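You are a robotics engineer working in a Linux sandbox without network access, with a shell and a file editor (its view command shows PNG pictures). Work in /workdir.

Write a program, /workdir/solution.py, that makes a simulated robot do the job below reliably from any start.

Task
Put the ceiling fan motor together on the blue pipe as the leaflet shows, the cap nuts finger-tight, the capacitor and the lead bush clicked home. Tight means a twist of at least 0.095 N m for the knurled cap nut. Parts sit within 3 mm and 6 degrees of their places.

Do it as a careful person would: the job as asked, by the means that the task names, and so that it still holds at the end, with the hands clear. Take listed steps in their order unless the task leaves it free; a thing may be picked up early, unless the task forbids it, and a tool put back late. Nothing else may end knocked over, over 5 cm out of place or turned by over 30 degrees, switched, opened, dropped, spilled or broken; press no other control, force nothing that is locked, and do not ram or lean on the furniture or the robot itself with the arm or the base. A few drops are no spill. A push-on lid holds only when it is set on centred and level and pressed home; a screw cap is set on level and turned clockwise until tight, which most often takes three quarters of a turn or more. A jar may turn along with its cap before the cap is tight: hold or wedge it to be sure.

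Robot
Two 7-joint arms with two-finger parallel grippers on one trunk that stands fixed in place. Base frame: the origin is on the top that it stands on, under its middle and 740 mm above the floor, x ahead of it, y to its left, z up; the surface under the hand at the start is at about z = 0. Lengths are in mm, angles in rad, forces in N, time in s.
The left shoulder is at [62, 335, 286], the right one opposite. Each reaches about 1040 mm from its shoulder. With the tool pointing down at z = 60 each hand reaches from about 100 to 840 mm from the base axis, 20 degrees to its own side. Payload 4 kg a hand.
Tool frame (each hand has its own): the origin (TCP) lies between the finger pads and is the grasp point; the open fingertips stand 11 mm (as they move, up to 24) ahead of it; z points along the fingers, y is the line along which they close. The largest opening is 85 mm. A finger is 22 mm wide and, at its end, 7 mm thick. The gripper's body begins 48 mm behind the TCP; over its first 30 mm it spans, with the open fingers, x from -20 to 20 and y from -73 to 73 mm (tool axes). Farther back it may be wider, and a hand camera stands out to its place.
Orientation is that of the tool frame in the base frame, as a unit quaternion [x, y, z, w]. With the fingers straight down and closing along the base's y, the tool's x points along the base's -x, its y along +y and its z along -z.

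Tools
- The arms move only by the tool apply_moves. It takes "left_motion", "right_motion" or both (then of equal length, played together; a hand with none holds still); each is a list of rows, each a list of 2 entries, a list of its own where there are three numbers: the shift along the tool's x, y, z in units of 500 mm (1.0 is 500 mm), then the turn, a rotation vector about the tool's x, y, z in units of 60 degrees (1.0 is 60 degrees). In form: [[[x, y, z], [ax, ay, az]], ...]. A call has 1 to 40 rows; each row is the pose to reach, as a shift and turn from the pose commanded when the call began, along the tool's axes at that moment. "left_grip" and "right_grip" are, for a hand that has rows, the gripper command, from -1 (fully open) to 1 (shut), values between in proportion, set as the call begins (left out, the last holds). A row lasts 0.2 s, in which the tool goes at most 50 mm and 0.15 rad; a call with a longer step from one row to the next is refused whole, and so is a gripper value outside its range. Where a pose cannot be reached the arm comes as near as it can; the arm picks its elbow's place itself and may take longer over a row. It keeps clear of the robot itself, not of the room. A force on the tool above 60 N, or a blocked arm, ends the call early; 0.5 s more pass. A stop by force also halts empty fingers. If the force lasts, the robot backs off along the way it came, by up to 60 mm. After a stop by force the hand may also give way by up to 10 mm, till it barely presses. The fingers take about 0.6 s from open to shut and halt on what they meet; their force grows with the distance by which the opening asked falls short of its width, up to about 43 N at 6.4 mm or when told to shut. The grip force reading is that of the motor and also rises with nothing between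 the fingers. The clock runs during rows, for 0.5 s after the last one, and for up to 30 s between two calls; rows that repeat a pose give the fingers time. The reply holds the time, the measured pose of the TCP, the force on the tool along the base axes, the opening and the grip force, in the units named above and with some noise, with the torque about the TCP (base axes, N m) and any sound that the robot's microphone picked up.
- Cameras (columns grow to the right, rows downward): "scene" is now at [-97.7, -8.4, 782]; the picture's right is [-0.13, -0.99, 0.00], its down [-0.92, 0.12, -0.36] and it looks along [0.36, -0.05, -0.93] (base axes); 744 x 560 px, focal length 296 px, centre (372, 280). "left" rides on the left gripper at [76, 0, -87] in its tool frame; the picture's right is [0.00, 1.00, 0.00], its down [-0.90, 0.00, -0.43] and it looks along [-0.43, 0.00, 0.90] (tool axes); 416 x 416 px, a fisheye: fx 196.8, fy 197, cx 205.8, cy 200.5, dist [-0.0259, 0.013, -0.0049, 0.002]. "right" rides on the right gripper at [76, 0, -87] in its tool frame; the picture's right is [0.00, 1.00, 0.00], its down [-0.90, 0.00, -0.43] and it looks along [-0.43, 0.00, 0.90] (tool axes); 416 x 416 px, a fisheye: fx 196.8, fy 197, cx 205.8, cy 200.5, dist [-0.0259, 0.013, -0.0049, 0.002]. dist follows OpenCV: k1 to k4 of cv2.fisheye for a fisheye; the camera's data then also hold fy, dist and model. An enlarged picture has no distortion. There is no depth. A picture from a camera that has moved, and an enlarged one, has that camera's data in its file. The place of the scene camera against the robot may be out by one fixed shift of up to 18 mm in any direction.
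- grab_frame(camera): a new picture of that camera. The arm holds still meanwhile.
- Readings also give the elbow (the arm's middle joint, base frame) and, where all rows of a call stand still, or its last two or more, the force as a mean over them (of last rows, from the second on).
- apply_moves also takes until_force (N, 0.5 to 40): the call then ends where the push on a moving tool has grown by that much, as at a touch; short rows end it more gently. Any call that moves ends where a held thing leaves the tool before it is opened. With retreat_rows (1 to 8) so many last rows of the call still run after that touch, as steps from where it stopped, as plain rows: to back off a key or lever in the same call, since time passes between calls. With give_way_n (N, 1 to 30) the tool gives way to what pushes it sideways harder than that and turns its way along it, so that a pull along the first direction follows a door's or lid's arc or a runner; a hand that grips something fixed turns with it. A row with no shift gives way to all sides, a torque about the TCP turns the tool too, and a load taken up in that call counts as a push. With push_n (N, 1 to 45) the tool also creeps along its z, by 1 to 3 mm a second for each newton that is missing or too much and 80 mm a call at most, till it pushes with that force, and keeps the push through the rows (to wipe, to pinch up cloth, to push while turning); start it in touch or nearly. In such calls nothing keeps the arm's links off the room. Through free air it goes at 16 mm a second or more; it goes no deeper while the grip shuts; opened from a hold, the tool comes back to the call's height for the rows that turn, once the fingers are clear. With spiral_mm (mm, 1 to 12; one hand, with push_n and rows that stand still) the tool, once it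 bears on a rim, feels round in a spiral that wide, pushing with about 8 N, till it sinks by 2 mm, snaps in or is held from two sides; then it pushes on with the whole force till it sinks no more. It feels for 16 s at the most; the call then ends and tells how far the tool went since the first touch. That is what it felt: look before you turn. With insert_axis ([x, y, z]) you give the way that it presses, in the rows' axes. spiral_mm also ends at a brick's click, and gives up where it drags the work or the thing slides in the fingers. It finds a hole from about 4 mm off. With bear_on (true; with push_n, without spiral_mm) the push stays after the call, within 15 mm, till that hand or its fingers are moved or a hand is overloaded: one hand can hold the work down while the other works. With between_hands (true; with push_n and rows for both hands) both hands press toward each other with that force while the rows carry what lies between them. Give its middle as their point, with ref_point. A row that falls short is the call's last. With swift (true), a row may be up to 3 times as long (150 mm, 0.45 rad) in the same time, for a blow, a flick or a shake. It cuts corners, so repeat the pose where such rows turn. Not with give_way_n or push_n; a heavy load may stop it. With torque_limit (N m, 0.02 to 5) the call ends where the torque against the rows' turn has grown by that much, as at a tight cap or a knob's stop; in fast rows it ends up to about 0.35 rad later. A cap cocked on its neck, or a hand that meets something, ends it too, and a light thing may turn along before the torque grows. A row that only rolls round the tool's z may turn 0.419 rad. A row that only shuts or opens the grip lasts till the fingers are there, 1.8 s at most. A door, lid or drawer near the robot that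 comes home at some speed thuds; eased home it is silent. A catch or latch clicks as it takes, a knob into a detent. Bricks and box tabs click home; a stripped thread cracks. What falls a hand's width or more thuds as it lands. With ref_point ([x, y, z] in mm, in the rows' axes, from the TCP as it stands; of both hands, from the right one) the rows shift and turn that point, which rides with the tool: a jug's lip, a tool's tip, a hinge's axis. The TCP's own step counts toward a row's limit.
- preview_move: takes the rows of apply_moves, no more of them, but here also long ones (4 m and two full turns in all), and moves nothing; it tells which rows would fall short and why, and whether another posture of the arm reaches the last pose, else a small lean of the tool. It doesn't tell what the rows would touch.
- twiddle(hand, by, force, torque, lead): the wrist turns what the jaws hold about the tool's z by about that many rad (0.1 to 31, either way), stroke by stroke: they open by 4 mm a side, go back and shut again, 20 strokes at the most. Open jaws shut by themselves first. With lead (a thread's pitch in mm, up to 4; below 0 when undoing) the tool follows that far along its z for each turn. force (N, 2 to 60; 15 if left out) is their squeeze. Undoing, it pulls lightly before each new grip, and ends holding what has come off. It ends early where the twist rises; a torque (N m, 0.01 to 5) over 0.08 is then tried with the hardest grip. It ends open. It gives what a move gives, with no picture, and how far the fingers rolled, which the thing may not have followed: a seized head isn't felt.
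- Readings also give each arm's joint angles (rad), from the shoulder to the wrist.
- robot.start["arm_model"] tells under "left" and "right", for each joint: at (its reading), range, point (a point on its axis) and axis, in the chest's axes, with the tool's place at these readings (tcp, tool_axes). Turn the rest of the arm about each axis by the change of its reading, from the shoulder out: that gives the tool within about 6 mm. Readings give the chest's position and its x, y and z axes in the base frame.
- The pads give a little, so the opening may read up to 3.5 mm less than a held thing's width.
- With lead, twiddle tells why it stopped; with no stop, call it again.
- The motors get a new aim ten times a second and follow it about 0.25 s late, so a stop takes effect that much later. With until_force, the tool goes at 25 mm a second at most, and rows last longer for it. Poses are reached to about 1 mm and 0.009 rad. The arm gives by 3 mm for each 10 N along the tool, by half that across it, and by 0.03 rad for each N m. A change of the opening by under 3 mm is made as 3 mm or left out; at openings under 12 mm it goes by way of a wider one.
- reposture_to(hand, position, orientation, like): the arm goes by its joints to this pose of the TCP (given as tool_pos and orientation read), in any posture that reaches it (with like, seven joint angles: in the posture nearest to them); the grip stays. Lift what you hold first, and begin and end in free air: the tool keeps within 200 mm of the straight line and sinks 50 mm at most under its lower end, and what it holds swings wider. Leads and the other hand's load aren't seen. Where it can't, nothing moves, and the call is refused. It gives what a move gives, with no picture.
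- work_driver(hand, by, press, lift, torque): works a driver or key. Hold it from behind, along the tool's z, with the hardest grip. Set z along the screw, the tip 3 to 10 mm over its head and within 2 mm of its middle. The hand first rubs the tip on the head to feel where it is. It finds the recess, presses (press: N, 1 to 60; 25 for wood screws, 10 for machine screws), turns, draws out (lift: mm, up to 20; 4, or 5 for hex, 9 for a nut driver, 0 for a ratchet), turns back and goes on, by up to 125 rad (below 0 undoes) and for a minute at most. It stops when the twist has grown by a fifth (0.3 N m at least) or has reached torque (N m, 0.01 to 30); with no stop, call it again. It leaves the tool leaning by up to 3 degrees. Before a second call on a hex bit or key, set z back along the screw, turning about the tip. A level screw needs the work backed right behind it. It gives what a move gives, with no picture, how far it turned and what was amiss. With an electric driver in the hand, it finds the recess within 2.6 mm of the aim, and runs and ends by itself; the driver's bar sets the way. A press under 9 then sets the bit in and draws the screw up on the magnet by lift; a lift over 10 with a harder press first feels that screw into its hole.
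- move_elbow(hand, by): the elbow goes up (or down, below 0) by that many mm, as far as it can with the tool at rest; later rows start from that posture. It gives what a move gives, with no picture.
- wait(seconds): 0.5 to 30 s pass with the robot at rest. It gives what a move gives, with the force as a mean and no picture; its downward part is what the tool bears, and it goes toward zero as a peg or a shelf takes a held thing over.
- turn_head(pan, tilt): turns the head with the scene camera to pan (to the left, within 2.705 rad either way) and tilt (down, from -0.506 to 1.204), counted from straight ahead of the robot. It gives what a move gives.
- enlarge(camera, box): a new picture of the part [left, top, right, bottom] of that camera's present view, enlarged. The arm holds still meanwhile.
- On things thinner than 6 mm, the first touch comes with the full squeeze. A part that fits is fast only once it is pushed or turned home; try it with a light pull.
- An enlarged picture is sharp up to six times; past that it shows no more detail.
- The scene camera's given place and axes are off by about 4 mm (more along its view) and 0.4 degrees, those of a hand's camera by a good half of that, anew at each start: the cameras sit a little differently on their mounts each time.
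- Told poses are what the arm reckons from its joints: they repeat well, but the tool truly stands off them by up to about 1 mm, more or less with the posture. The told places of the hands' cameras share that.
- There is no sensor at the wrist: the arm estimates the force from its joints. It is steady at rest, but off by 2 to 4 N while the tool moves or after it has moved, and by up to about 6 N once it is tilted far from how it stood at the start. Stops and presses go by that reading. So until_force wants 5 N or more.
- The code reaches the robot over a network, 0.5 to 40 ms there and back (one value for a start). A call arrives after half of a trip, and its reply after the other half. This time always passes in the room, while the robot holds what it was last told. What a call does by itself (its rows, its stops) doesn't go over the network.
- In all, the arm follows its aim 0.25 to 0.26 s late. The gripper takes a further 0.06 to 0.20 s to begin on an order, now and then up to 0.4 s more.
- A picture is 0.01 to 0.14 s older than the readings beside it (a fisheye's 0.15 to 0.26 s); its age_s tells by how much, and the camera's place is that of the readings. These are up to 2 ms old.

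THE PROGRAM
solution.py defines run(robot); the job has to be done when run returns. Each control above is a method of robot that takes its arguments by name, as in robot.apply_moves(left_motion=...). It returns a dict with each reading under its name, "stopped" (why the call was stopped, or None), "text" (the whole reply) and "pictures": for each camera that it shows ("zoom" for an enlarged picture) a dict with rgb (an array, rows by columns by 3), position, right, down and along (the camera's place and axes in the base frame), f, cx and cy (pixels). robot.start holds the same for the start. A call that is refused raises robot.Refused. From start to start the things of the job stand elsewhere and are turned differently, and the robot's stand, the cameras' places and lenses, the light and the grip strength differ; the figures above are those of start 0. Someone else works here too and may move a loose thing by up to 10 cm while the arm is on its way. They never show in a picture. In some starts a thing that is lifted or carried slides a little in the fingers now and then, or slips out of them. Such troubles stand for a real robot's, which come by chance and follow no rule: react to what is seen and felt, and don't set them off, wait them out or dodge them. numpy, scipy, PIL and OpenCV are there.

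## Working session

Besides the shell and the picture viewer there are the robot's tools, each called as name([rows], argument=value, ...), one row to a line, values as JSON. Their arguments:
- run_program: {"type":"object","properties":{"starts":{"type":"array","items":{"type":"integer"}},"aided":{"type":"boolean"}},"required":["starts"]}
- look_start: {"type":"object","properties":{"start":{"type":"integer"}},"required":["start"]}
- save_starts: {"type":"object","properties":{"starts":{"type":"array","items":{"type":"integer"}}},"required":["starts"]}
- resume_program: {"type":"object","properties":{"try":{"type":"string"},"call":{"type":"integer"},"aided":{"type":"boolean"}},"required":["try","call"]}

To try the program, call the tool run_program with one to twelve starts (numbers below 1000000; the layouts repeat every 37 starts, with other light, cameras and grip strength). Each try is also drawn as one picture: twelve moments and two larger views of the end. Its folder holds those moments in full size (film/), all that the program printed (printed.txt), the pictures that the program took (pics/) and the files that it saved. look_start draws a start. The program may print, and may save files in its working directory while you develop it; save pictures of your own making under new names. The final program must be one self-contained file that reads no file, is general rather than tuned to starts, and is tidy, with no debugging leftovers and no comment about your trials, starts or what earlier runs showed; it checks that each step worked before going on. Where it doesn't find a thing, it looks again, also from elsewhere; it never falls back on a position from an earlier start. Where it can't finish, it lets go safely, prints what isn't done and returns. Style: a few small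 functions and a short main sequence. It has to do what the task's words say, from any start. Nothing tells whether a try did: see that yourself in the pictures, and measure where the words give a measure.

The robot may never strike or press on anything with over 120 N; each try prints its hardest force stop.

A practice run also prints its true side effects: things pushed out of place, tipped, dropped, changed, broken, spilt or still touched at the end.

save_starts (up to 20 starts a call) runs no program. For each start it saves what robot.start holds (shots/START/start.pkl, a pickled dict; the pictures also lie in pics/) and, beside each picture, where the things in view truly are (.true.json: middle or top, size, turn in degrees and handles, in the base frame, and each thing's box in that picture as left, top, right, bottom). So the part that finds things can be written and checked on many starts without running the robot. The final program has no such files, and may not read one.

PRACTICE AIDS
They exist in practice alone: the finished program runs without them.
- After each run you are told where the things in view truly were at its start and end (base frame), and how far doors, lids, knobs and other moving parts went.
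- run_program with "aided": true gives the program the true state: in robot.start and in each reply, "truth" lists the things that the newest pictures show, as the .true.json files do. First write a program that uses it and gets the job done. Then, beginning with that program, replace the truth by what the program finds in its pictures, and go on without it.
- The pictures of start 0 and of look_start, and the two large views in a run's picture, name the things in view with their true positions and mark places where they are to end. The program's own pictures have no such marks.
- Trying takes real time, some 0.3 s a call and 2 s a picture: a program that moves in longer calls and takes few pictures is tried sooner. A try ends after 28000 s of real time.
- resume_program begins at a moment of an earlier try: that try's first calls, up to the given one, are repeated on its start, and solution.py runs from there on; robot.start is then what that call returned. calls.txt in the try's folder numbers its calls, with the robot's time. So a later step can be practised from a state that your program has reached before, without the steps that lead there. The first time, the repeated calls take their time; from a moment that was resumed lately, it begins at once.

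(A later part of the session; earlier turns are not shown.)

```bash
cd /workdir; cat src/g_shop*
```

```text
# ---------------------------------------------------------------- getting about

def porch(arm):
    return shift(330, 330 * arm.left, 340) @ pointing(0)


def leg_cost(bench, arm, start, end):
    """What speaks against going by the joints from one pose to the next: little room, or a wide swing."""
    a, b = arm.joints_for(start), arm.joints_for(end)
    if a is None or b is None:
        return 1e4
    passed = [arm.pose_for(a + (b - a) * t) for t in np.linspace(0, 1, 25)]
    balls = np.vstack([hand_balls(passed, arm.gap)] + ([load_balls(passed, arm.load)] if arm.load else []))
    room = min(bench.room(balls, bench.loose).min(), (balls[:, 2] - balls[:, 3]).min() - 40)
    track, line = np.array([at(pose) for pose in passed]), np.linspace(at(start), at(end), 25)
    swing = max(length(track[:, None] - line).min(1).max() - 190, line[:, 2].min() - track[:, 2].min() - 45)
    return 10 * max(0, 20 - room) + max(0, swing)


def routes(bench, arm, pose):
    """Ways from where the hand is to a pose, each a list of poses, the best first."""
    middle = shift(330, 120 * arm.left, 340) @ pointing(-.66 * arm.left)
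    above, ahead = [shift(z=90) @ arm.pose, shift(z=90) @ pose], [arm.swung(arm.pose, 0), arm.swung(pose, 0)]
    ways = [[], above[:1], above[1:], [middle], [porch(arm)], ahead[:1], ahead[1:], above, [above[0], middle, above[1]],
            [ahead[0], middle], [middle, ahead[1]]]
    while ways:
        best = cheapest([(rank, rank) for rank in range(len(ways))], lambda rank, _: sum(
            leg_cost(bench, arm, a, b) for a, b in zip([arm.pose, *ways[rank]], [*ways[rank], pose])))
        yield ways.pop(best) + [pose]


def go(bench, arm, pose):
    """Takes a hand to a pose in free air, by a way round where the direct one is tight or refused."""
    if alike(arm.pose, pose, 40, .2):
        return arm.move(pose)
    withdraw(arm, [])
    for route in islice(routes(bench, arm, pose), 4):
        with suppress(NoWay):
            for point in route:
                arm.jump(point)
            return
    arm.refused.append(wrist_of(pose))
    raise Failed('the arm finds no way there')


def withdraw(arm, poses):
    """Backs out through these poses and up to travelling height, also where a move ends early."""
    for pose in poses + [None]:
        for _ in range(2):
            goal = lifted(arm.pose, arm.load) if pose is None else pose
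            if not alike(arm.pose, goal, 6, .06):
                arm.glide(goal)


def park(bench, arm):
    """Takes a hand up, out of the way of the other one and of the head's view."""
    if not arm.parked:
        go(bench, arm, porch(arm)) if bench else arm.jump(porch(arm))
        arm.jump(shift(550, 330 * arm.left, 620) @ pointing(0, 1.3))
        arm.parked = True


def viewpoint(bench, arms, points, eyes, favourite):
    """An arm and a pose that aim its camera at the first point and show the others, away from these places if it can."""
    options = []
    for arm, yaw, lean in product(arms, FULL_TURN[::2], (0, -.35, .245, .7)):
        tool = shift(z=CLEAR + 25) @ pointing(yaw, lean)
        eye, sight = arm.camera(tool)['position'], tool[:3, :3] @ (-.15, 0, 1)
        pose = shift(*(points[0] - eye - sight * (points[0, 2] - eye[2]) / sight[2])) @ tool
        nearness = sum(length(arm.camera(pose)['position'] - used) < 110 for used in eyes)
        options.append((6 * lean ** 2 + 10 * nearness + 30 * (arm is not favourite), (arm, pose)))

    def further_cost(option, limit):
        arm, pose = option
        cost, eye = path_cost(bench, arm, [pose], OPEN, bench.loose), arm.camera(pose)['position']
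        return cost + (cost < limit and 16 * np.mean([bench.hidden(eye, point, bench.loose) for point in points]))

    return cheapest(options, further_cost)


def round_about(point, radius):
    return point + raised(np.vstack([(0, 0), ring(radius, count=6)]), 0)


# ---------------------------------------------------------------- measuring and fitting one part

def check_hold(arm):
    """Looks how the load sits in the fingers, since it may have slid; only what shows across the line of sight counts."""
    kind, held = arm.load.kind, arm.pose @ arm.load.pose
    sunk = [shift(z=-depth) @ held for depth in np.arange(0, min(25, kind.height - kind.grip), 3)]
    view = arm.look(np.vstack([outline(arm.camera(arm.pose), pose, kind.edges)[0] for pose in sunk]))
    pivot = shift(*carry(held, (kind.grip + 5) * UP) - at(arm.pose)) @ arm.pose
    points = np.vstack([outline(view, held, kind.edges)[0], at(held)])

    def measure(pose, spread=(.7, .2, .3, .005, .015, .02), reach=2.5):
        def slid(x):
            return pivot @ shift(*x[:3]) @ turn(*x[3:5]) @ inv(pivot) @ pose @ turn(z=x[5])

        x, quality = fit(lambda x: [(view, slid(x), kind.edges)], spread, reach)
        moved = np.cross(carry(slid(x) @ inv(held), points) - points, unit(points - view['position']))
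        return quality, length(moved).max(), slid(x)

    quality, moved, pose = measure(held)
    if quality < .6 or moved > 1.5:
        sunk = [turned_to_studs([view], pose, -RED, 2) if arm.load.name == 'cover' else pose for pose in sunk[1:]]
        others = [measure(held, (1.2, .3, 4, .005, .08, .08), 6), *map(measure, sunk)]
        quality, moved, pose = max((quality + .1 * (moved < 1.5), moved, pose), *others, key=lambda result: result[0])
    if quality > .25 and moved > .8:
        arm.load.pose = inv(arm.pose) @ pose


def misplacement(bench, arm, step):
    """How the step's guide has moved from its place, by a close look."""
    edges, height = step.guide
    expected = bench.site @ shift(z=height)
    found, quality = sought(arm.look_at(expected, edges), expected, edges, (1.5, 1.5, .2, 0, 0, .03), 3, .5)
    return found @ inv(expected) if quality > .25 else np.eye(4)


def lower(arm, step, seat):
    """Lowers the load to its seat, and feels round for the way in if it comes to rest too high."""
    def tool(foot):
        return at_height(seat, foot) @ inv(arm.load.pose)

    arm.heard_snap, highest = False, step.held + step.slack
    arm.move(tool(step.entry + 25))
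    arm.move(tool(step.entry + 4))
    arm.feel(tool(step.held - 2.5))
    if arm.foot() > highest:
        check_hold(arm)
    for _ in range(2):
        if arm.foot() > highest and step.finish != 'screw':
            arm.spiral()
            if arm.foot() > step.held:
                arm.feel(shift(z=step.held - 2.5 - arm.foot()) @ arm.pose)
    if arm.foot() > highest or not arm.holds(arm.load.kind):
        raise Failed('it did not go down into its place')


def click(arm, step):
    """Presses the load home."""
    for force in 12, 20, 30:
        if not arm.heard_snap:
            arm.feel(shift(z=-16) @ arm.pose, force, 1)
    if not arm.heard_snap and arm.foot() > step.home + .8:
        raise Failed('it did not click')


def turn_back(arm, step, site):
    """Brings a load back to its bearing if it has dragged the housing or the clip round."""
    for _ in range(3):
        x, y, _ = at(inv(site) @ arm.pose @ arm.load.pose)
        angle = np.angle(complex(x, y) / complex(*step.xy))
        if abs(angle) > .025:
            arm.grip(0)
            arm.glide(site @ turn(z=-angle) @ inv(site) @ arm.pose)


def start_thread(arm, step):
    """Turns a nut on a little under a light push, and tries it with a light pull."""
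    arm.call('apply_moves', push_n=6, **arm.rows([arm.pose @ turn(z=.35 * k) for k in (1, 2)]))
    pushed = arm.pose
    arm.feel(shift(z=7) @ pushed, 8, 1)
    if not alike(arm.pose, pushed, 2.2, .1) or not arm.holds(arm.load.kind):
        take_off(arm, step)
        raise Failed('the thread did not take')


def screw(arm, step, site):
    """Runs a nut down until it is tight; takes it off again if it binds at once or never."""
    kind, nut = arm.load.kind, arm.pose @ arm.load.pose
    arm.load.pose = inv(grip_pose(kind, 0, 0, kind.grip, 0))
    for count in range(5):
        foot = max(step.home + 1.5, step.held - 2.7 * count)
        tool = shift(*at(nut)[:2], foot) @ turn(z=heading(arm.pose)) @ inv(arm.load.pose)
        if count or not alike(arm.pose, tool, 2, .04):
            arm.grip(kind.width + 8)
            arm.feel(tool)
        stopped = arm.call('twiddle', hand=arm.side, by=25, force=15, torque=.15, lead=.8)
        turn_back(arm, step, site)
        nut = arm.pose @ arm.load.pose
        if stopped:
            break
    if not (stopped and 'torque' in stopped and count):
        take_off(arm, step)
        raise Failed('it did not run down tight')


def take_off(arm, step):
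    """Lifts a nut clear of the studs, and unscrews it as long as it holds on."""
    for _ in range(5):
        arm.grip(0)
        arm.feel(shift(z=max(3, step.entry + 8 - arm.foot())) @ arm.pose, 8, 1)
        if not arm.holds(arm.load.kind):
            break
        if arm.foot() > step.entry + 6:
            return
        arm.call('twiddle', hand=arm.side, by=-25, force=30, lead=-.8)
    arm.grip(arm.load.kind.width + SPARE)


def is_seated(arm, thing):
    edges = thing.kind.edges
    view = arm.look_at(thing.pose, edges)
    for xy in np.vstack([(0, 0), ring(2, count=4)]):
        found, quality = refine([view], shift(*xy) @ thing.pose, edges, (1, 1, 1.5, 0, 0, .03))
        if quality > (.5 if thing.name == 'washer' else .3) and alike(found, thing.pose, 3, .09):
            return True
    return False


# ---------------------------------------------------------------- the fitter

class Fitter:
    def __init__(self, robot):
        self.robot, self.arms = robot, [Arm(robot, 'left'), Arm(robot, 'right')]
        self.head_error, self.bench = np.zeros(3), None
        self.tried = []     # the arms and tool poses that were used in vain in this step
        self.eyes = []      # where the hand cameras have looked from in this step
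        self.chances = 0    # how often the part may still be offered to its seat as it is held

    def holder(self):
        return next((arm for arm in self.arms if arm.load), None)

    def at_work(self):
        """The arm that is not parked."""
        return self.arms[self.arms[0].parked]

    def doubt(self, arm, pose):
        return sum(20 * alike(pose, tried, 50, .6) + 10 * (apart(pose, tried) < 120) for used, tried in self.tried if used is arm)

    def travel(self, arm, pose):
        for other in self.arms:
            if other is not arm:
                park(self.bench, other)
        if arm.parked:
            arm.jump(porch(arm))
        go(self.bench, arm, pose)

    # ------------------------------------------------------------ finding things

    def head_view(self, points):
        pixels = project(self.head, points)
        box = np.clip([pixels.min(0), pixels.max(0)], 0, self.head['rgb'].shape[1::-1]).ravel()
        view = self.robot.enlarge(camera='scene', box=box.tolist())['pictures']['zoom']
        return dict(view, position=view['position'] + self.head_error)

    def table_plan(self):
        for arm in self.arms:
            park(self.bench, arm)
        self.robot.turn_head(pan=0, tilt=1.204)
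        self.head = self.robot.grab_frame(camera='scene')['pictures']['scene']
        tiles = [self.head_view(raised(middle + patch((-265, 265), (-255, 255)), 0))
                 for middle in patch((110, 620), (-440, 40, 520))]
        return Plan(tiles + [dict(self.head, position=self.head['position'] + self.head_error)], (-200, -750), (1000, 800))

    def survey(self):
        self.bench.start_over(self.table_plan())

    def prepare(self):
        """Finds the housing, learns from it how the three cameras sit, and then finds the parts."""
        self.bench = Bench(self.table_plan())
        housing = self.bench.housing
        view = self.head_view(carry(housing.pose, raised(ring(100), housing.kind.level)))
        from_head = refine([view], housing.pose, housing.kind.edges, (6, 6, 12, 0, 0, 0), 4)[0]
        for arm in self.arms:
            self.calibrate(arm)
        self.head_error += at(self.bench.housing.pose) - at(from_head)
        self.survey()

    def calibrate(self, arm):
        """Looks at the empty housing from four sides: that gives its place and the error of the hand's camera."""
        pose, kind, views = self.bench.housing.pose, KINDS['housing'], []
        away = at(pose) - arm.shoulder
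        for twist, back, height in (-2.36, 0, 215), (-.79, 70, 200), (.79, 0, 135), (2.36, 0, 215):
            tool = shift(*at(pose)[:2], height) @ pointing(np.arctan2(away[1], away[0]) + twist) @ shift(x=-back)
            if arm.joints_for(tool) is not None:
                self.travel(arm, tool)
                views.append(arm.look(carry(pose, raised(ring(90 if views else 120), kind.level))))
            if len(views) == 1:
                for _, found in Plan(views, at(pose)[:2] - 200, at(pose)[:2] + 200).find(HOUSING_ON_PIPE)[:1]:
                    pose = at_height(found, ON_PIPE) @ turn(z=heading(pose))
        if len(views) > 2:
            x, quality = fit(lambda x: [(corrected(view, x[:6]), shift(*x[6:]) @ pose, kind.edges) for view in views],
                             (2, 2, 2, .004, .004, .004, 4, 4), 14)
            if quality < .5:
                raise Failed('the housing does not look as it should')
            arm.lens_error += x[:6]
            views = [corrected(view, x[:6]) for view in views]
            pose = turned_to_studs(views, shift(*x[6:]) @ pose, STEEL, 59)
            self.bench.set_site(refine(views, pose, STUD_ENDS, (0, 0, 0, 0, 0, .02), 2)[0])

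    def vantage(self, points, favourite):
        """Takes a hand, this one if it can, to a new place from which most of the points are seen."""
        choice = viewpoint(self.bench, self.arms, points, self.eyes, favourite)
        if not choice:
            raise Failed('there is no place to look from')
        arm, pose = choice
        self.eyes.append(arm.camera(pose)['position'])
        self.travel(arm, pose)
        arm.grip(OPEN)
        return arm

    def look_into(self, points, favourite=None):
        """Takes in what lies round the first of these points."""
        xy = points[0, :2]
        try:
            view = self.vantage(points, favourite).look(raised(xy + ring(125), points[0, 2] / 2))
        except Failed as trouble:
            return print(f'looking: {trouble}')
        self.bench.update(Plan([view], xy - 190, xy + 190))
        self.bench.mark_seen(view['position'], xy)

    def search(self, names):
        """Looks into the places that no camera has seen, until parts of all these names are known."""
        for _ in range(12):
            if self.bench.lacks(names) and len(self.bench.unseen):
                places = self.bench.hiding_place()
                self.bench.unseen = self.bench.unseen[length(self.bench.unseen - places[0]) > 20]
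                self.look_into(raised(places, 5))

    def study(self, thing):
        """Finds what a plan does not show: how a big or a fallen part leans, and where it has its studs or holes."""
        kind, fallen = thing.kind, thing.name in self.bench.upset - {'capacitor', 'stator'}
< truncated 90 characters >.name, 0)
        top, views = carry(thing.pose, kind.height * UP), []
        for _ in range(count):
            arm = self.vantage(round_about(top, 10), self.at_work()) if views else self.at_work()
            views.append(arm.look(np.vstack([round_about(at(thing.pose), 1.3 * kind.radius + 10), round_about(top, kind.radius)])))
        if fallen:
            thing.pose = tumbled(views, thing)
            if kind.mouth and thing.pose[2, 2] > .8 and clearness(views, thing.pose[None], [kind.mouth], .8)[0] < .2:
                thing.name = 'upturned ' + thing.name
        if thing.name == 'cover':
            pose = refine(views, thing.pose, kind.edges[:1], (3, 3, fallen, .02 * fallen, .02 * fallen, 0), 5)[0]
            thing.pose = turned_to_studs(views, pose, -RED, 2)
        if thing.name == 'housing':
            thing.pose = turned_to_studs(views, refine(views, thing.pose, kind.edges, (6, 6, 6, .1, .1, 0), 8)[0], STEEL, 59)
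        if thing.name == 'leaning stator':
            thing.name = 'stator'
            thing.pose = refine(views, tilted_stator(views, thing.pose), thing.kind.edges, (2, 2, 2, .03, .03, 0), 4)[0]

    # ------------------------------------------------------------ planning

    def plan_fit(self, arm, load, step):
        """The seat, turned as suits the arm best, or None if the load cannot be fitted as it is held."""
        if step.aside or load.name != step.name or -load.pose[2, 2] < np.cos(load.kind.lean):
            return None
        seats = [step.seat(self.bench.site, yaw) for yaw in step.yaws]
        options = [(self.doubt(arm, seat @ inv(load.pose)), seat) for seat in seats]
        return cheapest(options, lambda seat, _: path_cost(
            self.bench, arm, way_to_fit(seat, step, load), load.kind.width + SPARE, self.bench.others(load)))

    def plan_rest(self, arm, load):
        """The tool pose that stands the load on a free place where both hands can take it again, or None."""
        bench, gap, release = self.bench, load.kind.width + SPARE, letting_go(load)
        _, part, grip, _ = min(ways_to_hold(Thing(load.name, release @ load.pose)), key=lambda way: way[0])

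        def further_cost(place, limit):
            cost = path_cost(bench, arm, [place @ release, lifted(place @ release, load)], gap, bench.loose)
            if cost > limit:
                return cost
            again = [path_cost(bench, other, [place @ part.pose @ grip, lifted(place @ part.pose @ grip)], gap, bench.loose)
                     for other in self.arms]
            return cost + min(*again, 40) + min(max(again), 20) / 4

        yaws = [heading(bench.site)] if load.name == 'housing' else FULL_TURN[::2]
        places = [(cost, shift(*xy) @ turn(z=yaw)) for cost, xy in bench.free_spots(load.kind.radius) for yaw in yaws]
        place = cheapest([(cost + self.doubt(arm, place @ release), place) for cost, place in places], further_cost)
        return None if place is None else place @ release

    def parts_for(self, step):
        """The parts that the step can use, but for those that were often tried in vain."""
        return [thing for thing in self.bench.loose if step.takes(thing) and not self.bench.is_fixed(thing)
                and sum(apart(thing.pose, tried) < 30 for _, tried in self.tried) < 6]

    def plan_grasp(self, step):
        """The best way to take a part for this step, or None."""
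        def further_cost(grasp, limit):
            arm, others, path = grasp.arm, self.bench.others(grasp.thing), way_to_pick(grasp)
            cost = path_cost(self.bench, arm, path, grasp.gap, others)
            if cost < limit:
                eye = arm.camera(path[1])['position']
                cost += min(30, crowding(self.bench, load_balls(between(path)[1:], grasp.load), others))
                cost += 3 * sum(self.bench.hidden(eye, point, others) for point in grasp.thing.rims()[:12:3])
            return cost + 12 * (cost < limit and (not grasp.firm or self.plan_fit(arm, grasp.load, step) is None))

        return cheapest([(cost + 20 * (1 - thing.score) + self.doubt(arm, part.pose @ grip), Grasp(arm, thing, part, grip, firm))
                         for thing in self.parts_for(step) for cost, part, grip, firm in ways_to_hold(thing)
                         for arm in self.arms], further_cost)

    def sight(self, step):
        """Finds a part for the step, looks at it and its neighbours from above and plans the grasp."""
        looked, studied = None, []
        for _ in range(10):
            grasp = self.plan_grasp(step)
            thing = grasp.thing if grasp else next((thing for thing in self.parts_for(step) if thing not in studied), None)
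            if thing in studied:
                return grasp
            if not thing:
                break
            if looked is not None and apart(thing.pose, looked) < 60:
                self.study(thing)
                studied.append(thing)
            else:
                looked, top = thing.pose, at(thing.pose) + (thing.kind.height + 3) * UP
                self.look_into(round_about(top, thing.kind.radius), grasp and grasp.arm)
        raise Missing(f'no {step.name} was found where it can be taken')

    # ------------------------------------------------------------ handling

    def pick(self, step):
        grasp = self.sight(step)
        arm, part, kind, path = grasp.arm, grasp.part, grasp.part.kind, way_to_pick(grasp)
        self.tried.append((arm, grasp.pose))
        grasp.thing.score = 0
        self.travel(arm, path[2])
        if not arm.can_follow(path[1::-1]):
            raise Failed('the arm cannot get there')
        arm.grip(grasp.gap)
        try:
            arm.move(path[1])
            pose = locate(arm.look_at(part.pose, kind.edges), part) if kind.edges else part.pose
            if pose is None:
                raise Failed('it is not there as expected')
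            part.pose = pose
            arm.move(grasp.pose @ shift(z=-50))
            arm.feel(grasp.pose, 8, 4)
            if not alike(arm.pose, grasp.pose, 2.5, .03):
                raise Failed('the fingers met something')
            if grasp.flush:
                arm.feel(shift(z=-3.5) @ grasp.pose, 6, 1)
            arm.grip(0)
            if not arm.holds(kind):
                arm.grip(grasp.gap)
                raise Failed('the fingers did not get it')
            self.take_over(grasp)
            if step.finish == 'screw' and arm.foot() > step.home - 10:
                take_off(arm, step)
        finally:
            withdraw(arm, [arm.pose @ shift(z=-60)] if arm.load else path[1:2])
        if not arm.holds(kind):
            raise Failed('it slipped out')

    def take_over(self, grasp):
        """Notes the part as held, centred by the closing pads, and the place under it as not yet seen."""
        pose = inv(grasp.arm.pose) @ grasp.part.pose
        grasp.arm.load = Thing(grasp.part.name, shift(y=-(inv(grasp.arm.pose) @ grasp.pose)[1, 3]) @ pose)
        self.bench.loose.remove(grasp.thing)
        if grasp.thing.kind.radius > 50:
            self.bench.unseen = np.vstack([self.bench.unseen, at(grasp.thing.pose)[:2] + patch(*[range(-40, 41, 10)] * 2)])
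        self.tried.pop()
        self.chances = 3 * grasp.firm

    def set_down(self, arm):
        load, pose = arm.load, self.plan_rest(arm, arm.load)
        if pose is None:
            raise Failed('there is no place to set it down')
        self.tried.append((arm, pose))
        self.travel(arm, lifted(pose, load))
        if not arm.can_follow([pose]):
            raise Failed('the arm cannot get there')
        try:
            highest = (pose @ load.pose)[2, 3] + 6
            arm.move(shift(z=30) @ pose)
            arm.feel(shift(z=-5) @ pose, 6)
            if arm.foot() > highest and load.kind.edges:
                check_hold(arm)
            if arm.foot() > highest or not arm.holds(load.kind):
                raise Failed('it did not get down to the table')
            standing = arm.pose @ load.pose
            arm.grip(load.kind.width + SPARE + 6)
            arm.load = None
            self.bench.loose.append(Thing(load.name, shift(*at(standing)[:2]) @ turn(z=heading(standing))))
            self.tried.pop()
        finally:
            withdraw(arm, [])

    def put(self, arm, step, seat):
        path, felt = way_to_fit(seat, step, arm.load), False
        self.tried.append((arm, seat @ inv(arm.load.pose)))
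        self.chances -= 1
        self.travel(arm, path[3])
        try:
            arm.move(path[2])
            check_hold(arm)
            moved = misplacement(self.bench, arm, step)
            seat, site = moved @ seat, shift(*at(moved @ self.bench.site) - at(self.bench.site)) @ self.bench.site
            lower(arm, step, seat)
            if step.finish == 'click':
                click(arm, step)
            if step.finish == 'screw':
                start_thread(arm, step)
                self.chances = 0
                screw(arm, step, site)
            if any(step.xy):
                turn_back(arm, step, site)
                seat = shift(*(at(arm.pose @ arm.load.pose) - at(seat))[:2]) @ seat
            arm.grip(arm.load.kind.width + SPARE)
            arm.load, felt = None, step.name != 'washer'
            withdraw(arm, [shift(z=50) @ arm.pose])
        except Failed:
            if step.finish or not arm.lost_load():
                raise
            print(f'{step.name}: it slipped out over its place')
        finally:
            withdraw(arm, [])
        self.confirm(arm, Thing(step.name, seat), felt, bool(step.finish))

    def confirm(self, arm, fitted, felt, fast):
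        """Looks whether the part sits in its place; one that was felt to go home is doubted only if it turns up elsewhere."""
        for _ in range(3):
            if is_seated(arm, fitted):
                return self.bench.fixed.append(fitted)
            self.eyes.append(arm.camera(arm.pose)['position'])
            with suppress(Failed):
                arm = self.vantage(round_about(carry(fitted.pose, (fitted.kind.level + 8) * UP), 10), arm)
        if not fast:
            known = self.bench.count(fitted.name)
            if not felt:
                self.bench.upset.add(fitted.name)
            self.survey()
            if not felt or self.bench.count(fitted.name) > known:
                raise Failed('it is not to be seen in its place')
        print(f'{fitted.name}: it was felt to go home, but the pictures do not bear that out')
        self.bench.fixed.append(fitted)

    def recover(self, name):
        """Allows for a part of this name having fallen, and looks for it if it has left the fingers."""
        self.bench.upset.add(name)
        if self.holder() and self.holder().lost_load():
            self.survey()

    # ------------------------------------------------------------ the job

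    def handle(self, step):
        """Takes a part for the step and fits it, setting it down for a better grip where that is needed."""
        self.tried = []
        for _ in range(16):
            arm = self.holder()
            try:
                if not arm:
                    self.pick(step)
                elif self.chances and (seat := self.plan_fit(arm, arm.load, step)) is not None:
                    return self.put(arm, step, seat)
                elif step.aside:
                    return self.set_down(arm)
                else:
                    self.set_down(arm)
            except Missing:
                raise
            except Failed as trouble:
                print(f'{step.name}: {trouble}')
                self.recover(step.name)
        raise Failed(f'the {step.name} could not be put in its place')

    def put_aside(self, thing):
        with suppress(Missing):
            self.handle(Step(thing.part, aside=thing))

    def install(self, step):
        """Carries out a step; where its part cannot be had, looks anew, searches, and clears away what may be in the way."""
        cleared, self.eyes = [], []
        for attempt in range(6):
            with suppress(Missing):
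                return self.handle(step)
            if attempt % 2:
                if step.name in self.bench.upset:
                    self.look_into(round_about(at(self.bench.site) + 85 * UP, 60))
                self.search([step.name] * (1 + (attempt > 1) * self.bench.count(step.name)))
                continue
            for thing in [t for t in self.bench.in_the_way(step.name) if attempt and t.part not in cleared][:1]:
                cleared.append(thing.part)
                self.put_aside(thing)
            self.survey()
        self.handle(step)

    def take_stock(self):
        """Makes sure of the small parts before the housing is filled, since some may lie in the pipe under it."""
        self.search(SMALL_PARTS)
        if self.bench.lacks(SMALL_PARTS):
            self.empty_pipe()

    def empty_pipe(self):
        """Lifts the housing off, takes out what lies in the pipe and puts the housing back."""
        bench = self.bench
        bench.loose.append(replace(bench.fixed.pop()))
        self.put_aside(bench.housing)
        for _ in range(6):
            self.look_into(round_about(at(bench.site) + 5 * UP, 53))
            inside = [thing for thing in bench.loose if thing.part in SMALL_PARTS and apart(thing.pose, bench.site) < 60]
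            if inside:
                self.put_aside(inside[0])
            elif not bench.lacks(SMALL_PARTS):
                break
        self.put_back_housing()

    def put_back_housing(self):
        """Sets the housing on the pipe, and does it again if it has come down turned."""
        bench, site = self.bench, self.bench.site
        for left in 2, 1, 0:
            self.install(HOUSING)
            self.calibrate(self.at_work())
            if not left or alike(bench.site, site, 5, .08):
                return
            bench.loose.append(bench.housing)
            bench.set_site(site)
            bench.fixed.pop()

    def stand_clear(self):
        """Sets down what is still held and takes both hands away."""
        for arm, _ in product(self.arms, range(3)):
            try:
                if arm.load:
                    self.set_down(arm)
                park(self.bench, arm)
            except Failed as trouble:
                print(f'{arm.side} hand: {trouble}')
                if arm.load:
                    arm.lost_load()


def run(robot):
    fitter, steps = Fitter(robot), list(STEPS)
    try:
        try:
            fitter.prepare()
        except Failed as trouble:
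            print(f'Looking again, since {trouble}')
            fitter.prepare()
        fitter.take_stock()
        while steps:
            fitter.install(steps[0])
            steps.pop(0)
    except Failed as trouble:
        print(f'Stopped, since {trouble}. Not fitted:', ', '.join(step.name for step in steps))
    fitter.stand_clear()
```

```bash
cd /workdir; cat src/d_arm* src/e_bench*
```

```text
# ---------------------------------------------------------------- an arm

UPPER_ARM, FOREARM, HAND = 420.8, 314.4, 309.5
LIMITS = np.array([3, 2.15, 3, 2.5, 3, 2, 3])
OPEN = 85.


def fingertip(gap):
    """How far the fingertips stand ahead of the TCP."""
    return np.sqrt(56 ** 2 - (gap / 2 - 6.2) ** 2) - 31.8


def hand_balls(poses, gap):
    """Balls (x, y, z, radius) that fill the hand and its camera at each of these poses."""
    half, tip = gap / 2, fingertip(gap)
    finger = (7.3, 3.5, 4, 3.7), (7.3, 3.5, 12, 3.7), (5, 7, 23, 7), (5, 8, 35, 7), (5, 16, 44, 8), (5, 23.5, 53, 8)
    side = [(way * x, half + y, tip - z, radius) for x, y, z, radius in finger for way in (-1, 1)]
    side += [(0, 56 + .12 * gap, -76, 14), (0, 25, -68, 20), (58, 30, -152, 27)]
    middle = [(0, 0, -68, 20), (0, 0, -115, 40), (-35, 0, -102, 22), (45, 0, -110, 25), (81, 0, -99, 22),
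              (58, 0, -152, 27), (0, 0, -170, 46), (0, 0, -240, 46), (0, 0, -HAND, 50)]
    balls = np.vstack([side, np.array(side) * (1, -1, 1, 1), middle])
    return np.vstack([np.column_stack([carry(pose, balls[:, :3]), balls[:, 3]]) for pose in poses])


def wrist_of(pose):
    return at(pose) - HAND * pose[:3, 2]


class Arm:
    def __init__(self, robot, side):
        self.robot, self.side, self.left = robot, side, 1 if side == 'left' else -1
        self.shoulder = np.array([60., 330. * self.left, 286.])
        self.heard_snap = False
        self.call('wait', seconds=.5)
        self.lens = carried_view(inv(self.pose), robot.grab_frame(camera=side)['pictures'][side])
        self.lens_error = np.zeros(6)
        self.load = None    # the thing in the fingers, with its pose in the tool frame
        self.parked = False
        self.refused = []   # places of the wrist to which no way was found

    def call(self, control, **arguments):
        """Returns why the control was stopped, if it was."""
        try:
            self.reply = getattr(self.robot, control)(**arguments)
        except self.robot.Refused as refusal:
            raise NoWay(f'{control} was refused: {refusal}')
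        self.gap = self.reply[f'{self.side}_finger_gap']
        self.pose = shift(*self.reply[f'{self.side}_tool_pos'])
        self.pose[:3, :3] = Rotation.from_quat(self.reply[f'{self.side}_orientation']).as_matrix()
        self.heard_snap |= 'snap' in self.reply['text'].partition('heard:')[2]
        return self.reply['stopped']

    def joints_for(self, pose):
        """Joint angles that reach the pose with the elbow up, or None."""
        wrist = wrist_of(pose) - self.shoulder
        reach, swing = length(wrist), np.arctan2(wrist[1], wrist[0])
        if not 250 < reach < 730:
            return None
        shoulder = np.arccos(wrist[2] / reach) - np.arccos((UPPER_ARM ** 2 + reach ** 2 - FOREARM ** 2) / (2 * UPPER_ARM * reach))
        elbow = np.arccos((reach ** 2 - UPPER_ARM ** 2 - FOREARM ** 2) / (2 * UPPER_ARM * FOREARM))
        hand = (turn(z=swing) @ turn(y=shoulder + elbow)).T @ pose @ turn(z=np.pi)
        way = 1 if hand[0, 2] >= -.5 * abs(hand[1, 2]) else -1
        return np.array([swing, shoulder, 0, elbow, np.arctan2(way * hand[1, 2], way * hand[0, 2]),
                         way * np.arccos(np.clip(hand[2, 2], -1, 1)), np.arctan2(way * hand[2, 1], -way * hand[2, 0])])

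    def pose_for(self, joints):
        swing, shoulder, _, elbow, twist, bend, roll = joints
        wrist = shift(*self.shoulder) @ turn(z=swing) @ turn(y=shoulder) @ shift(z=UPPER_ARM) @ turn(y=elbow) @ shift(z=FOREARM)
        return wrist @ turn(z=twist) @ turn(y=bend) @ turn(z=roll - np.pi) @ shift(z=HAND)

    def swung(self, pose, share):
        """The pose swung round the shoulder, from straight ahead (share 0) to where it is (share 1)."""
        x, y, _ = wrist_of(pose) - self.shoulder
        return shift(*self.shoulder) @ turn(z=(share - 1) * np.arctan2(y, x)) @ shift(*-self.shoulder) @ pose

    def jump(self, pose):
        """Goes to the pose by the joints, and back again if it meets something."""
        signs = (-1, 1, 1, 1, 1, 1, 1) if self.left > 0 else (1, 1, -1, 1, -1, 1, -1)
        joints, start = self.joints_for(pose), self.pose
        if joints is None:
            raise Failed('the arm cannot get there')
        self.parked = False
        stopped = self.reposture(pose, like=(joints * signs).tolist())
        if stopped and 'left the tool' not in stopped:
            self.reposture(start)
        if stopped:
            raise Failed(stopped)

    def reposture(self, pose, **like):
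        return self.call('reposture_to', hand=self.side, position=at(pose).tolist(),
                         orientation=Rotation.from_matrix(pose[:3, :3]).as_quat().tolist(), **like)

    def rows(self, poses):
        changes = [inv(self.pose) @ pose for pose in poses]
        return {f'{self.side}_motion': [[(at(c) / 500).tolist(), (spin(c) * 3 / np.pi).tolist()] for c in changes]}

    def line(self, goal, step):
        change = inv(self.pose) @ goal
        count = min(int(max(length(at(change)) / step, length(spin(change)) / .14)) + 1, 39)
        return [self.pose @ shift(*at(change) * t) @ turn(*spin(change) * t) for t in np.arange(1, count + 1) / count]

    def glide(self, goal):
        return self.call('apply_moves', **self.rows(self.line(goal, 20 if self.load else 30) + [goal]))

    def move(self, goal):
        """Goes to the pose in a straight line through free air."""
        stopped = self.glide(goal)
        if stopped or not alike(self.pose, goal, 6, .06):
            raise Failed(stopped or 'the arm fell short')

    def feel(self, goal, force=7., step=2.):
        """Goes slowly towards the pose until it meets this force."""
        self.call('apply_moves', until_force=force, **self.rows(self.line(goal, step)))

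    def spiral(self):
        """Feels round for the way down."""
        self.call('apply_moves', push_n=10, spiral_mm=4, insert_axis=(-self.pose[2, :3]).tolist(), **self.rows([self.pose]))

    def can_follow(self, poses):
        return 'fall short' not in self.robot.preview_move(**self.rows(poses))['text']

    def grip(self, gap):
        if abs(gap - self.gap) > 3:
            self.call('apply_moves', **{f'{self.side}_grip': 1 - 2 * gap / OPEN}, **self.rows([self.pose]))

    def holds(self, kind):
        return kind.width - 3.6 < self.gap < kind.width + 2.5

    def lost_load(self):
        """Whether the load has left the fingers; if so it is forgotten."""
        self.call('wait', seconds=1)
        if not self.holds(self.load.kind):
            self.load = None
        return not self.load

    def foot(self):
        """How high the foot of the load is."""
        return (self.pose @ self.load.pose)[2, 3]

    def camera(self, pose):
        return carried_view(pose, self.lens)

    def look(self, points):
        """An enlarged picture of these points from the hand's camera."""
        pixels = project(self.camera(self.pose), points)
        middle = np.clip((pixels.max(0) + pixels.min(0)) / 2, 35, 381)
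        half = max(35, np.ptp(pixels, axis=0).max() / 2 + 12)
        box = np.clip([*(middle - half), *(middle + half)], 0, 416)
        return corrected(self.robot.enlarge(camera=self.side, box=box.tolist())['pictures']['zoom'], self.lens_error)

    def look_at(self, pose, edges):
        return self.look(outline(self.camera(self.pose), pose, edges)[0])


# ---------------------------------------------------------------- what is known of the table

ROBOT = np.array([rod(52, 75), rod(34, 135, 36, bottom=100), rod(35, 200, -10), rod(40, 400, -45, bottom=200),
                  rod(52, 340, 60, 330), rod(52, 340, 60, -330)])
MAST = np.array([-70., 0.])    # it carries the head


class Bench:
    def __init__(self, plan):
        housings, leaflets = plan.find(HOUSING_ON_PIPE), plan.find(LEAFLET)
        if not housings or not leaflets:
            raise Failed('the housing or the leaflet is not to be seen')
        self.leaflet, self.walls = leaflets[0][1], plan.table()
        self.set_site(housings[0][1] @ turn(z=np.round(heading(self.leaflet) / (np.pi / 2) - 1) * np.pi / 2))
        self.loose, self.upset = [], set()    # the things on the table, and the names of parts that may have fallen
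        self.unseen = self.spots = np.zeros((0, 2))
        self.clearance = np.zeros(0)

    def set_site(self, pose):
        """Notes where the empty housing stands on the pipe; its x is towards the right of the leaflet."""
        self.site, self.housing = at_height(pose, 0), Thing('housing', at_height(pose, ON_PIPE))
        self.fixed = [Thing('pipe', self.site), self.housing]

    def room(self, balls, loose):
        """The distance from each ball to each obstacle: tubes, the leaflet on its easel, and the walls."""
        x, y, inner, outer, bottom, top = np.vstack([ROBOT] + [thing.solids() for thing in self.fixed + loose]).T
        radial = np.hypot(balls[:, :1] - x, balls[:, 1:2] - y)
        side, level = np.maximum(inner - radial, radial - outer), np.maximum(bottom - balls[:, 2:3], balls[:, 2:3] - top)
        tubes = np.where((side > 0) & (level > 0), np.hypot(side, level), np.maximum(side, level))
        x, y, z = carry(inv(self.leaflet), balls[:, :3]).T
        leaflet = np.max([.5 * z - .866 * (x + 16), abs(y) - 222, z - 268, x - 190], 0)
        walls = np.minimum(balls[:, :2] - self.walls[0] + (100, 0), self.walls[1] - balls[:, :2]).min(1)
        return np.column_stack([tubes, leaflet, np.where(balls[:, 2] > 30, walls, 999)]) - balls[:, 3:]

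    def room_at(self, places, height, loose):
        return self.room(raised(raised(places, height), 0), loose).min(1)

    def others(self, thing):
        """What the hand has to keep clear of when it takes this thing."""
        return [other for other in self.loose
                if other is not thing and not other.suspected and (thing.name, other.name) != ('washer', 'rail')]

    def fitted(self):
        """The names of the parts of which no more are needed."""
        names = [thing.name for thing in self.fixed]
        return {name for name in names if name not in ('nut', 'washer') or names.count(name) == len(STUDS)}

    def is_fixed(self, thing):
        return any(other.name == thing.name and apart(other.pose, thing.pose) < 8 for other in self.fixed)

    def hidden(self, eye, point, loose):
        line = point + (eye - point) * np.linspace(.1, 1, 120)[:, None] ** 2
        return self.room(raised(line, 0), loose)[:, :-1].min() < 0

    def update(self, plan):
        """Takes in the things that the plan shows, and forgets those that it shows to be gone."""
        found, fitted = [], self.fitted()
        old = [thing for thing in self.loose
               if thing.part not in fitted and plan.bare(thing) < .9 and (thing.score or not plan.takes_in(thing))]
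        for name, kind in KINDS.items():
            for score, pose in plan.find(kind) if kind.marks else ():
                new = Thing(name, pose, score)
                bigger = [thing for thing in old if thing.part != new.part and not thing.suspected
                          and (thing.kind.radius > 1.4 * kind.radius or thing.name == 'housing')]
                if new.part not in fitted and plan.takes_in(new) and not self.explained(new, plan, found + bigger):
                    found.append(self.settled(new, plan, found + old))
                    old = [thing for thing in old
                           if not new.stands_for(thing) and not (thing.part == new.part and plan.bare(thing) > .4)]
        self.loose = found + old
        for thing, other in product(self.loose, repeat=2):
            thing.suspected |= thing.part == other.part and thing.kind.radius > 20 and other.score > thing.score + .2
        for name, level in product(sorted(self.upset - fitted), (8, 44, 88)):
            self.find_on_things(plan, name.replace('stator', 'leaning stator'), level)
        self.unseen = self.unseen[plan.covered(self.unseen)]

    def find_on_things(self, plan, name, level):
        """Takes in parts that seem to have fallen onto the motor or another thing of about this height."""
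        kind, known = KINDS[name], self.fixed + self.loose
        x, y, inner, outer, _, top = np.vstack([thing.solids() for thing in known if not thing.suspected]).T
        for score, pose in plan.find(replace(kind, level=kind.level + level, least=.8 * kind.least), 240):
            radial = np.hypot(x - pose[0, 3], y - pose[1, 3])
            floor = top[(inner - 3 < radial) & (radial < outer + 3) & (outer > 20)].max(initial=-99)
            new = Thing(name, at_height(pose, floor), score / 2, suspected=True)
            if abs(floor - level) < 12 and not any(new.stands_for(thing) for thing in known if thing.part == new.part):
                self.loose.append(new)

    def explained(self, thing, plan, known):
        """Whether the line of sight to a supposed thing meets one that is known."""
        level = thing.kind.level if thing.name == 'washer' else 5
        end = np.append(plan.slide(at(thing.pose)[:2], thing.kind.level, level), level)
        return self.hidden(plan.eye, end, known) or self.room(raised([end], 4), known).min() < 0

    def settled(self, thing, plan, known):
        """The thing as it lies: the housing maybe on the pipe, a washer on its rail, a capacitor's print towards x."""
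        xy = at(thing.pose)[:2]
        if thing.name == 'lying capacitor':
            ahead, behind = (plan.share_at('lighter', thing, way * patch(range(4, 18), range(-7, 8))) for way in (1, -1))
            thing.pose = thing.pose @ turn(z=np.pi * (behind > ahead))
        if thing.name == 'housing':
            on_pipe = shift(*plan.slide(xy, thing.kind.level, HOUSING_ON_PIPE.level), ON_PIPE)
            thing.pose = (on_pipe if apart(on_pipe, self.site) < 40 else thing.pose) @ turn(z=heading(self.site))
        if thing.name == 'washer':
            thing.pose = shift(*plan.slide(xy, thing.kind.level, 3))
            for rail in (other for other in known if other.name == 'rail'):
                x, y, _ = carry(inv(rail.pose), np.append(xy, 0))
                if abs(x) < 85 and abs(y) < 23:
                    z, yaw = (RIDGE, 0) if abs(y) < 7.5 else (LEDGE, np.sign(y) * np.pi / 2)
                    thing.pose = shift(*xy, z) @ turn(z=heading(rail.pose) + yaw)
        return thing

    def start_over(self, plan):
        """Takes in a plan of the whole table."""
        self.walls, self.leaflet = plan.table(), (plan.find(LEAFLET) or [(0, self.leaflet)])[0][1]
        cells, self.spots = (patch(*(np.arange(low + 20, high - 15, step) for low, high in self.walls.T)) for step in (10, 25))
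        x, y, _ = carry(inv(self.leaflet), raised(cells, 0)).T
        self.unseen = cells[((x < -25) | (abs(y) > 240)) & (length(cells) > 100)]
        self.update(plan)
        sure = [thing for thing in self.loose if thing.score > .65 or thing.kind.radius > 20]
        self.unseen = self.unseen[(self.room_at(self.unseen, 2, sure) > 7) & (self.room_at(self.unseen, 40, []) > 5)]
        self.clearance = plan.clearance(self.spots)

    def hiding_place(self):
        """Places that no camera has seen, the middle of them first; wide ones near the housing are likeliest."""
        near = length(self.unseen[:, None] - self.unseen) < 70
        best = np.argmax(np.minimum(near.sum(1), 50) - length(self.unseen - at(self.site)[:2]) / 8)
        others = self.unseen[near[best]]
        return np.vstack([self.unseen[best], others[::1 + len(others) // 8]])

    def mark_seen(self, eye, middle):
        distances = length(self.unseen - middle)
        self.unseen = self.unseen[[d > 110 or self.hidden(eye, np.append(xy, 5), self.loose)
                                   for xy, d in zip(self.unseen, distances)]]

    def free_spots(self, radius):
        """(cost, xy) of the best bare places for a thing this big."""
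        room = np.min([self.clearance, *(self.room_at(self.spots, z, self.loose) for z in (2, 40))], 0) - radius
        away = length(self.spots - at(self.site)[:2]) - radius
        costs = away / 60 + np.maximum(50 - room, 0) / 4 + np.maximum(200 - self.spots[:, 0], 0) / 20
        costs[(room < 8) | (away < 120)] = np.inf
        return [(costs[i], self.spots[i]) for i in np.argsort(costs)[:80] if costs[i] < np.inf]

    def count(self, name):
        return sum(thing.part == name for thing in self.loose)

    def lacks(self, names):
        """Whether fewer parts are known than this list names."""
        return any(self.count(name) < names.count(name) for name in names)

    def in_the_way(self, name):
        """The parts that may crowd the one of this name, or cover it if it is not known, the likeliest first."""
        wanted = [thing for thing in self.loose if thing.part == name]
        others = [thing for thing in self.loose if thing.kind.width and thing.part != name and not thing.suspected]
        if not wanted:
            return sorted((thing for thing in others if thing.kind.radius > 50), key=lambda thing: thing.kind.radius)
        gaps = {thing: apart(thing.pose, wanted[0].pose) - thing.kind.radius for thing in others}
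        return sorted((thing for thing in others if gaps[thing] < 70), key=gaps.get)
```

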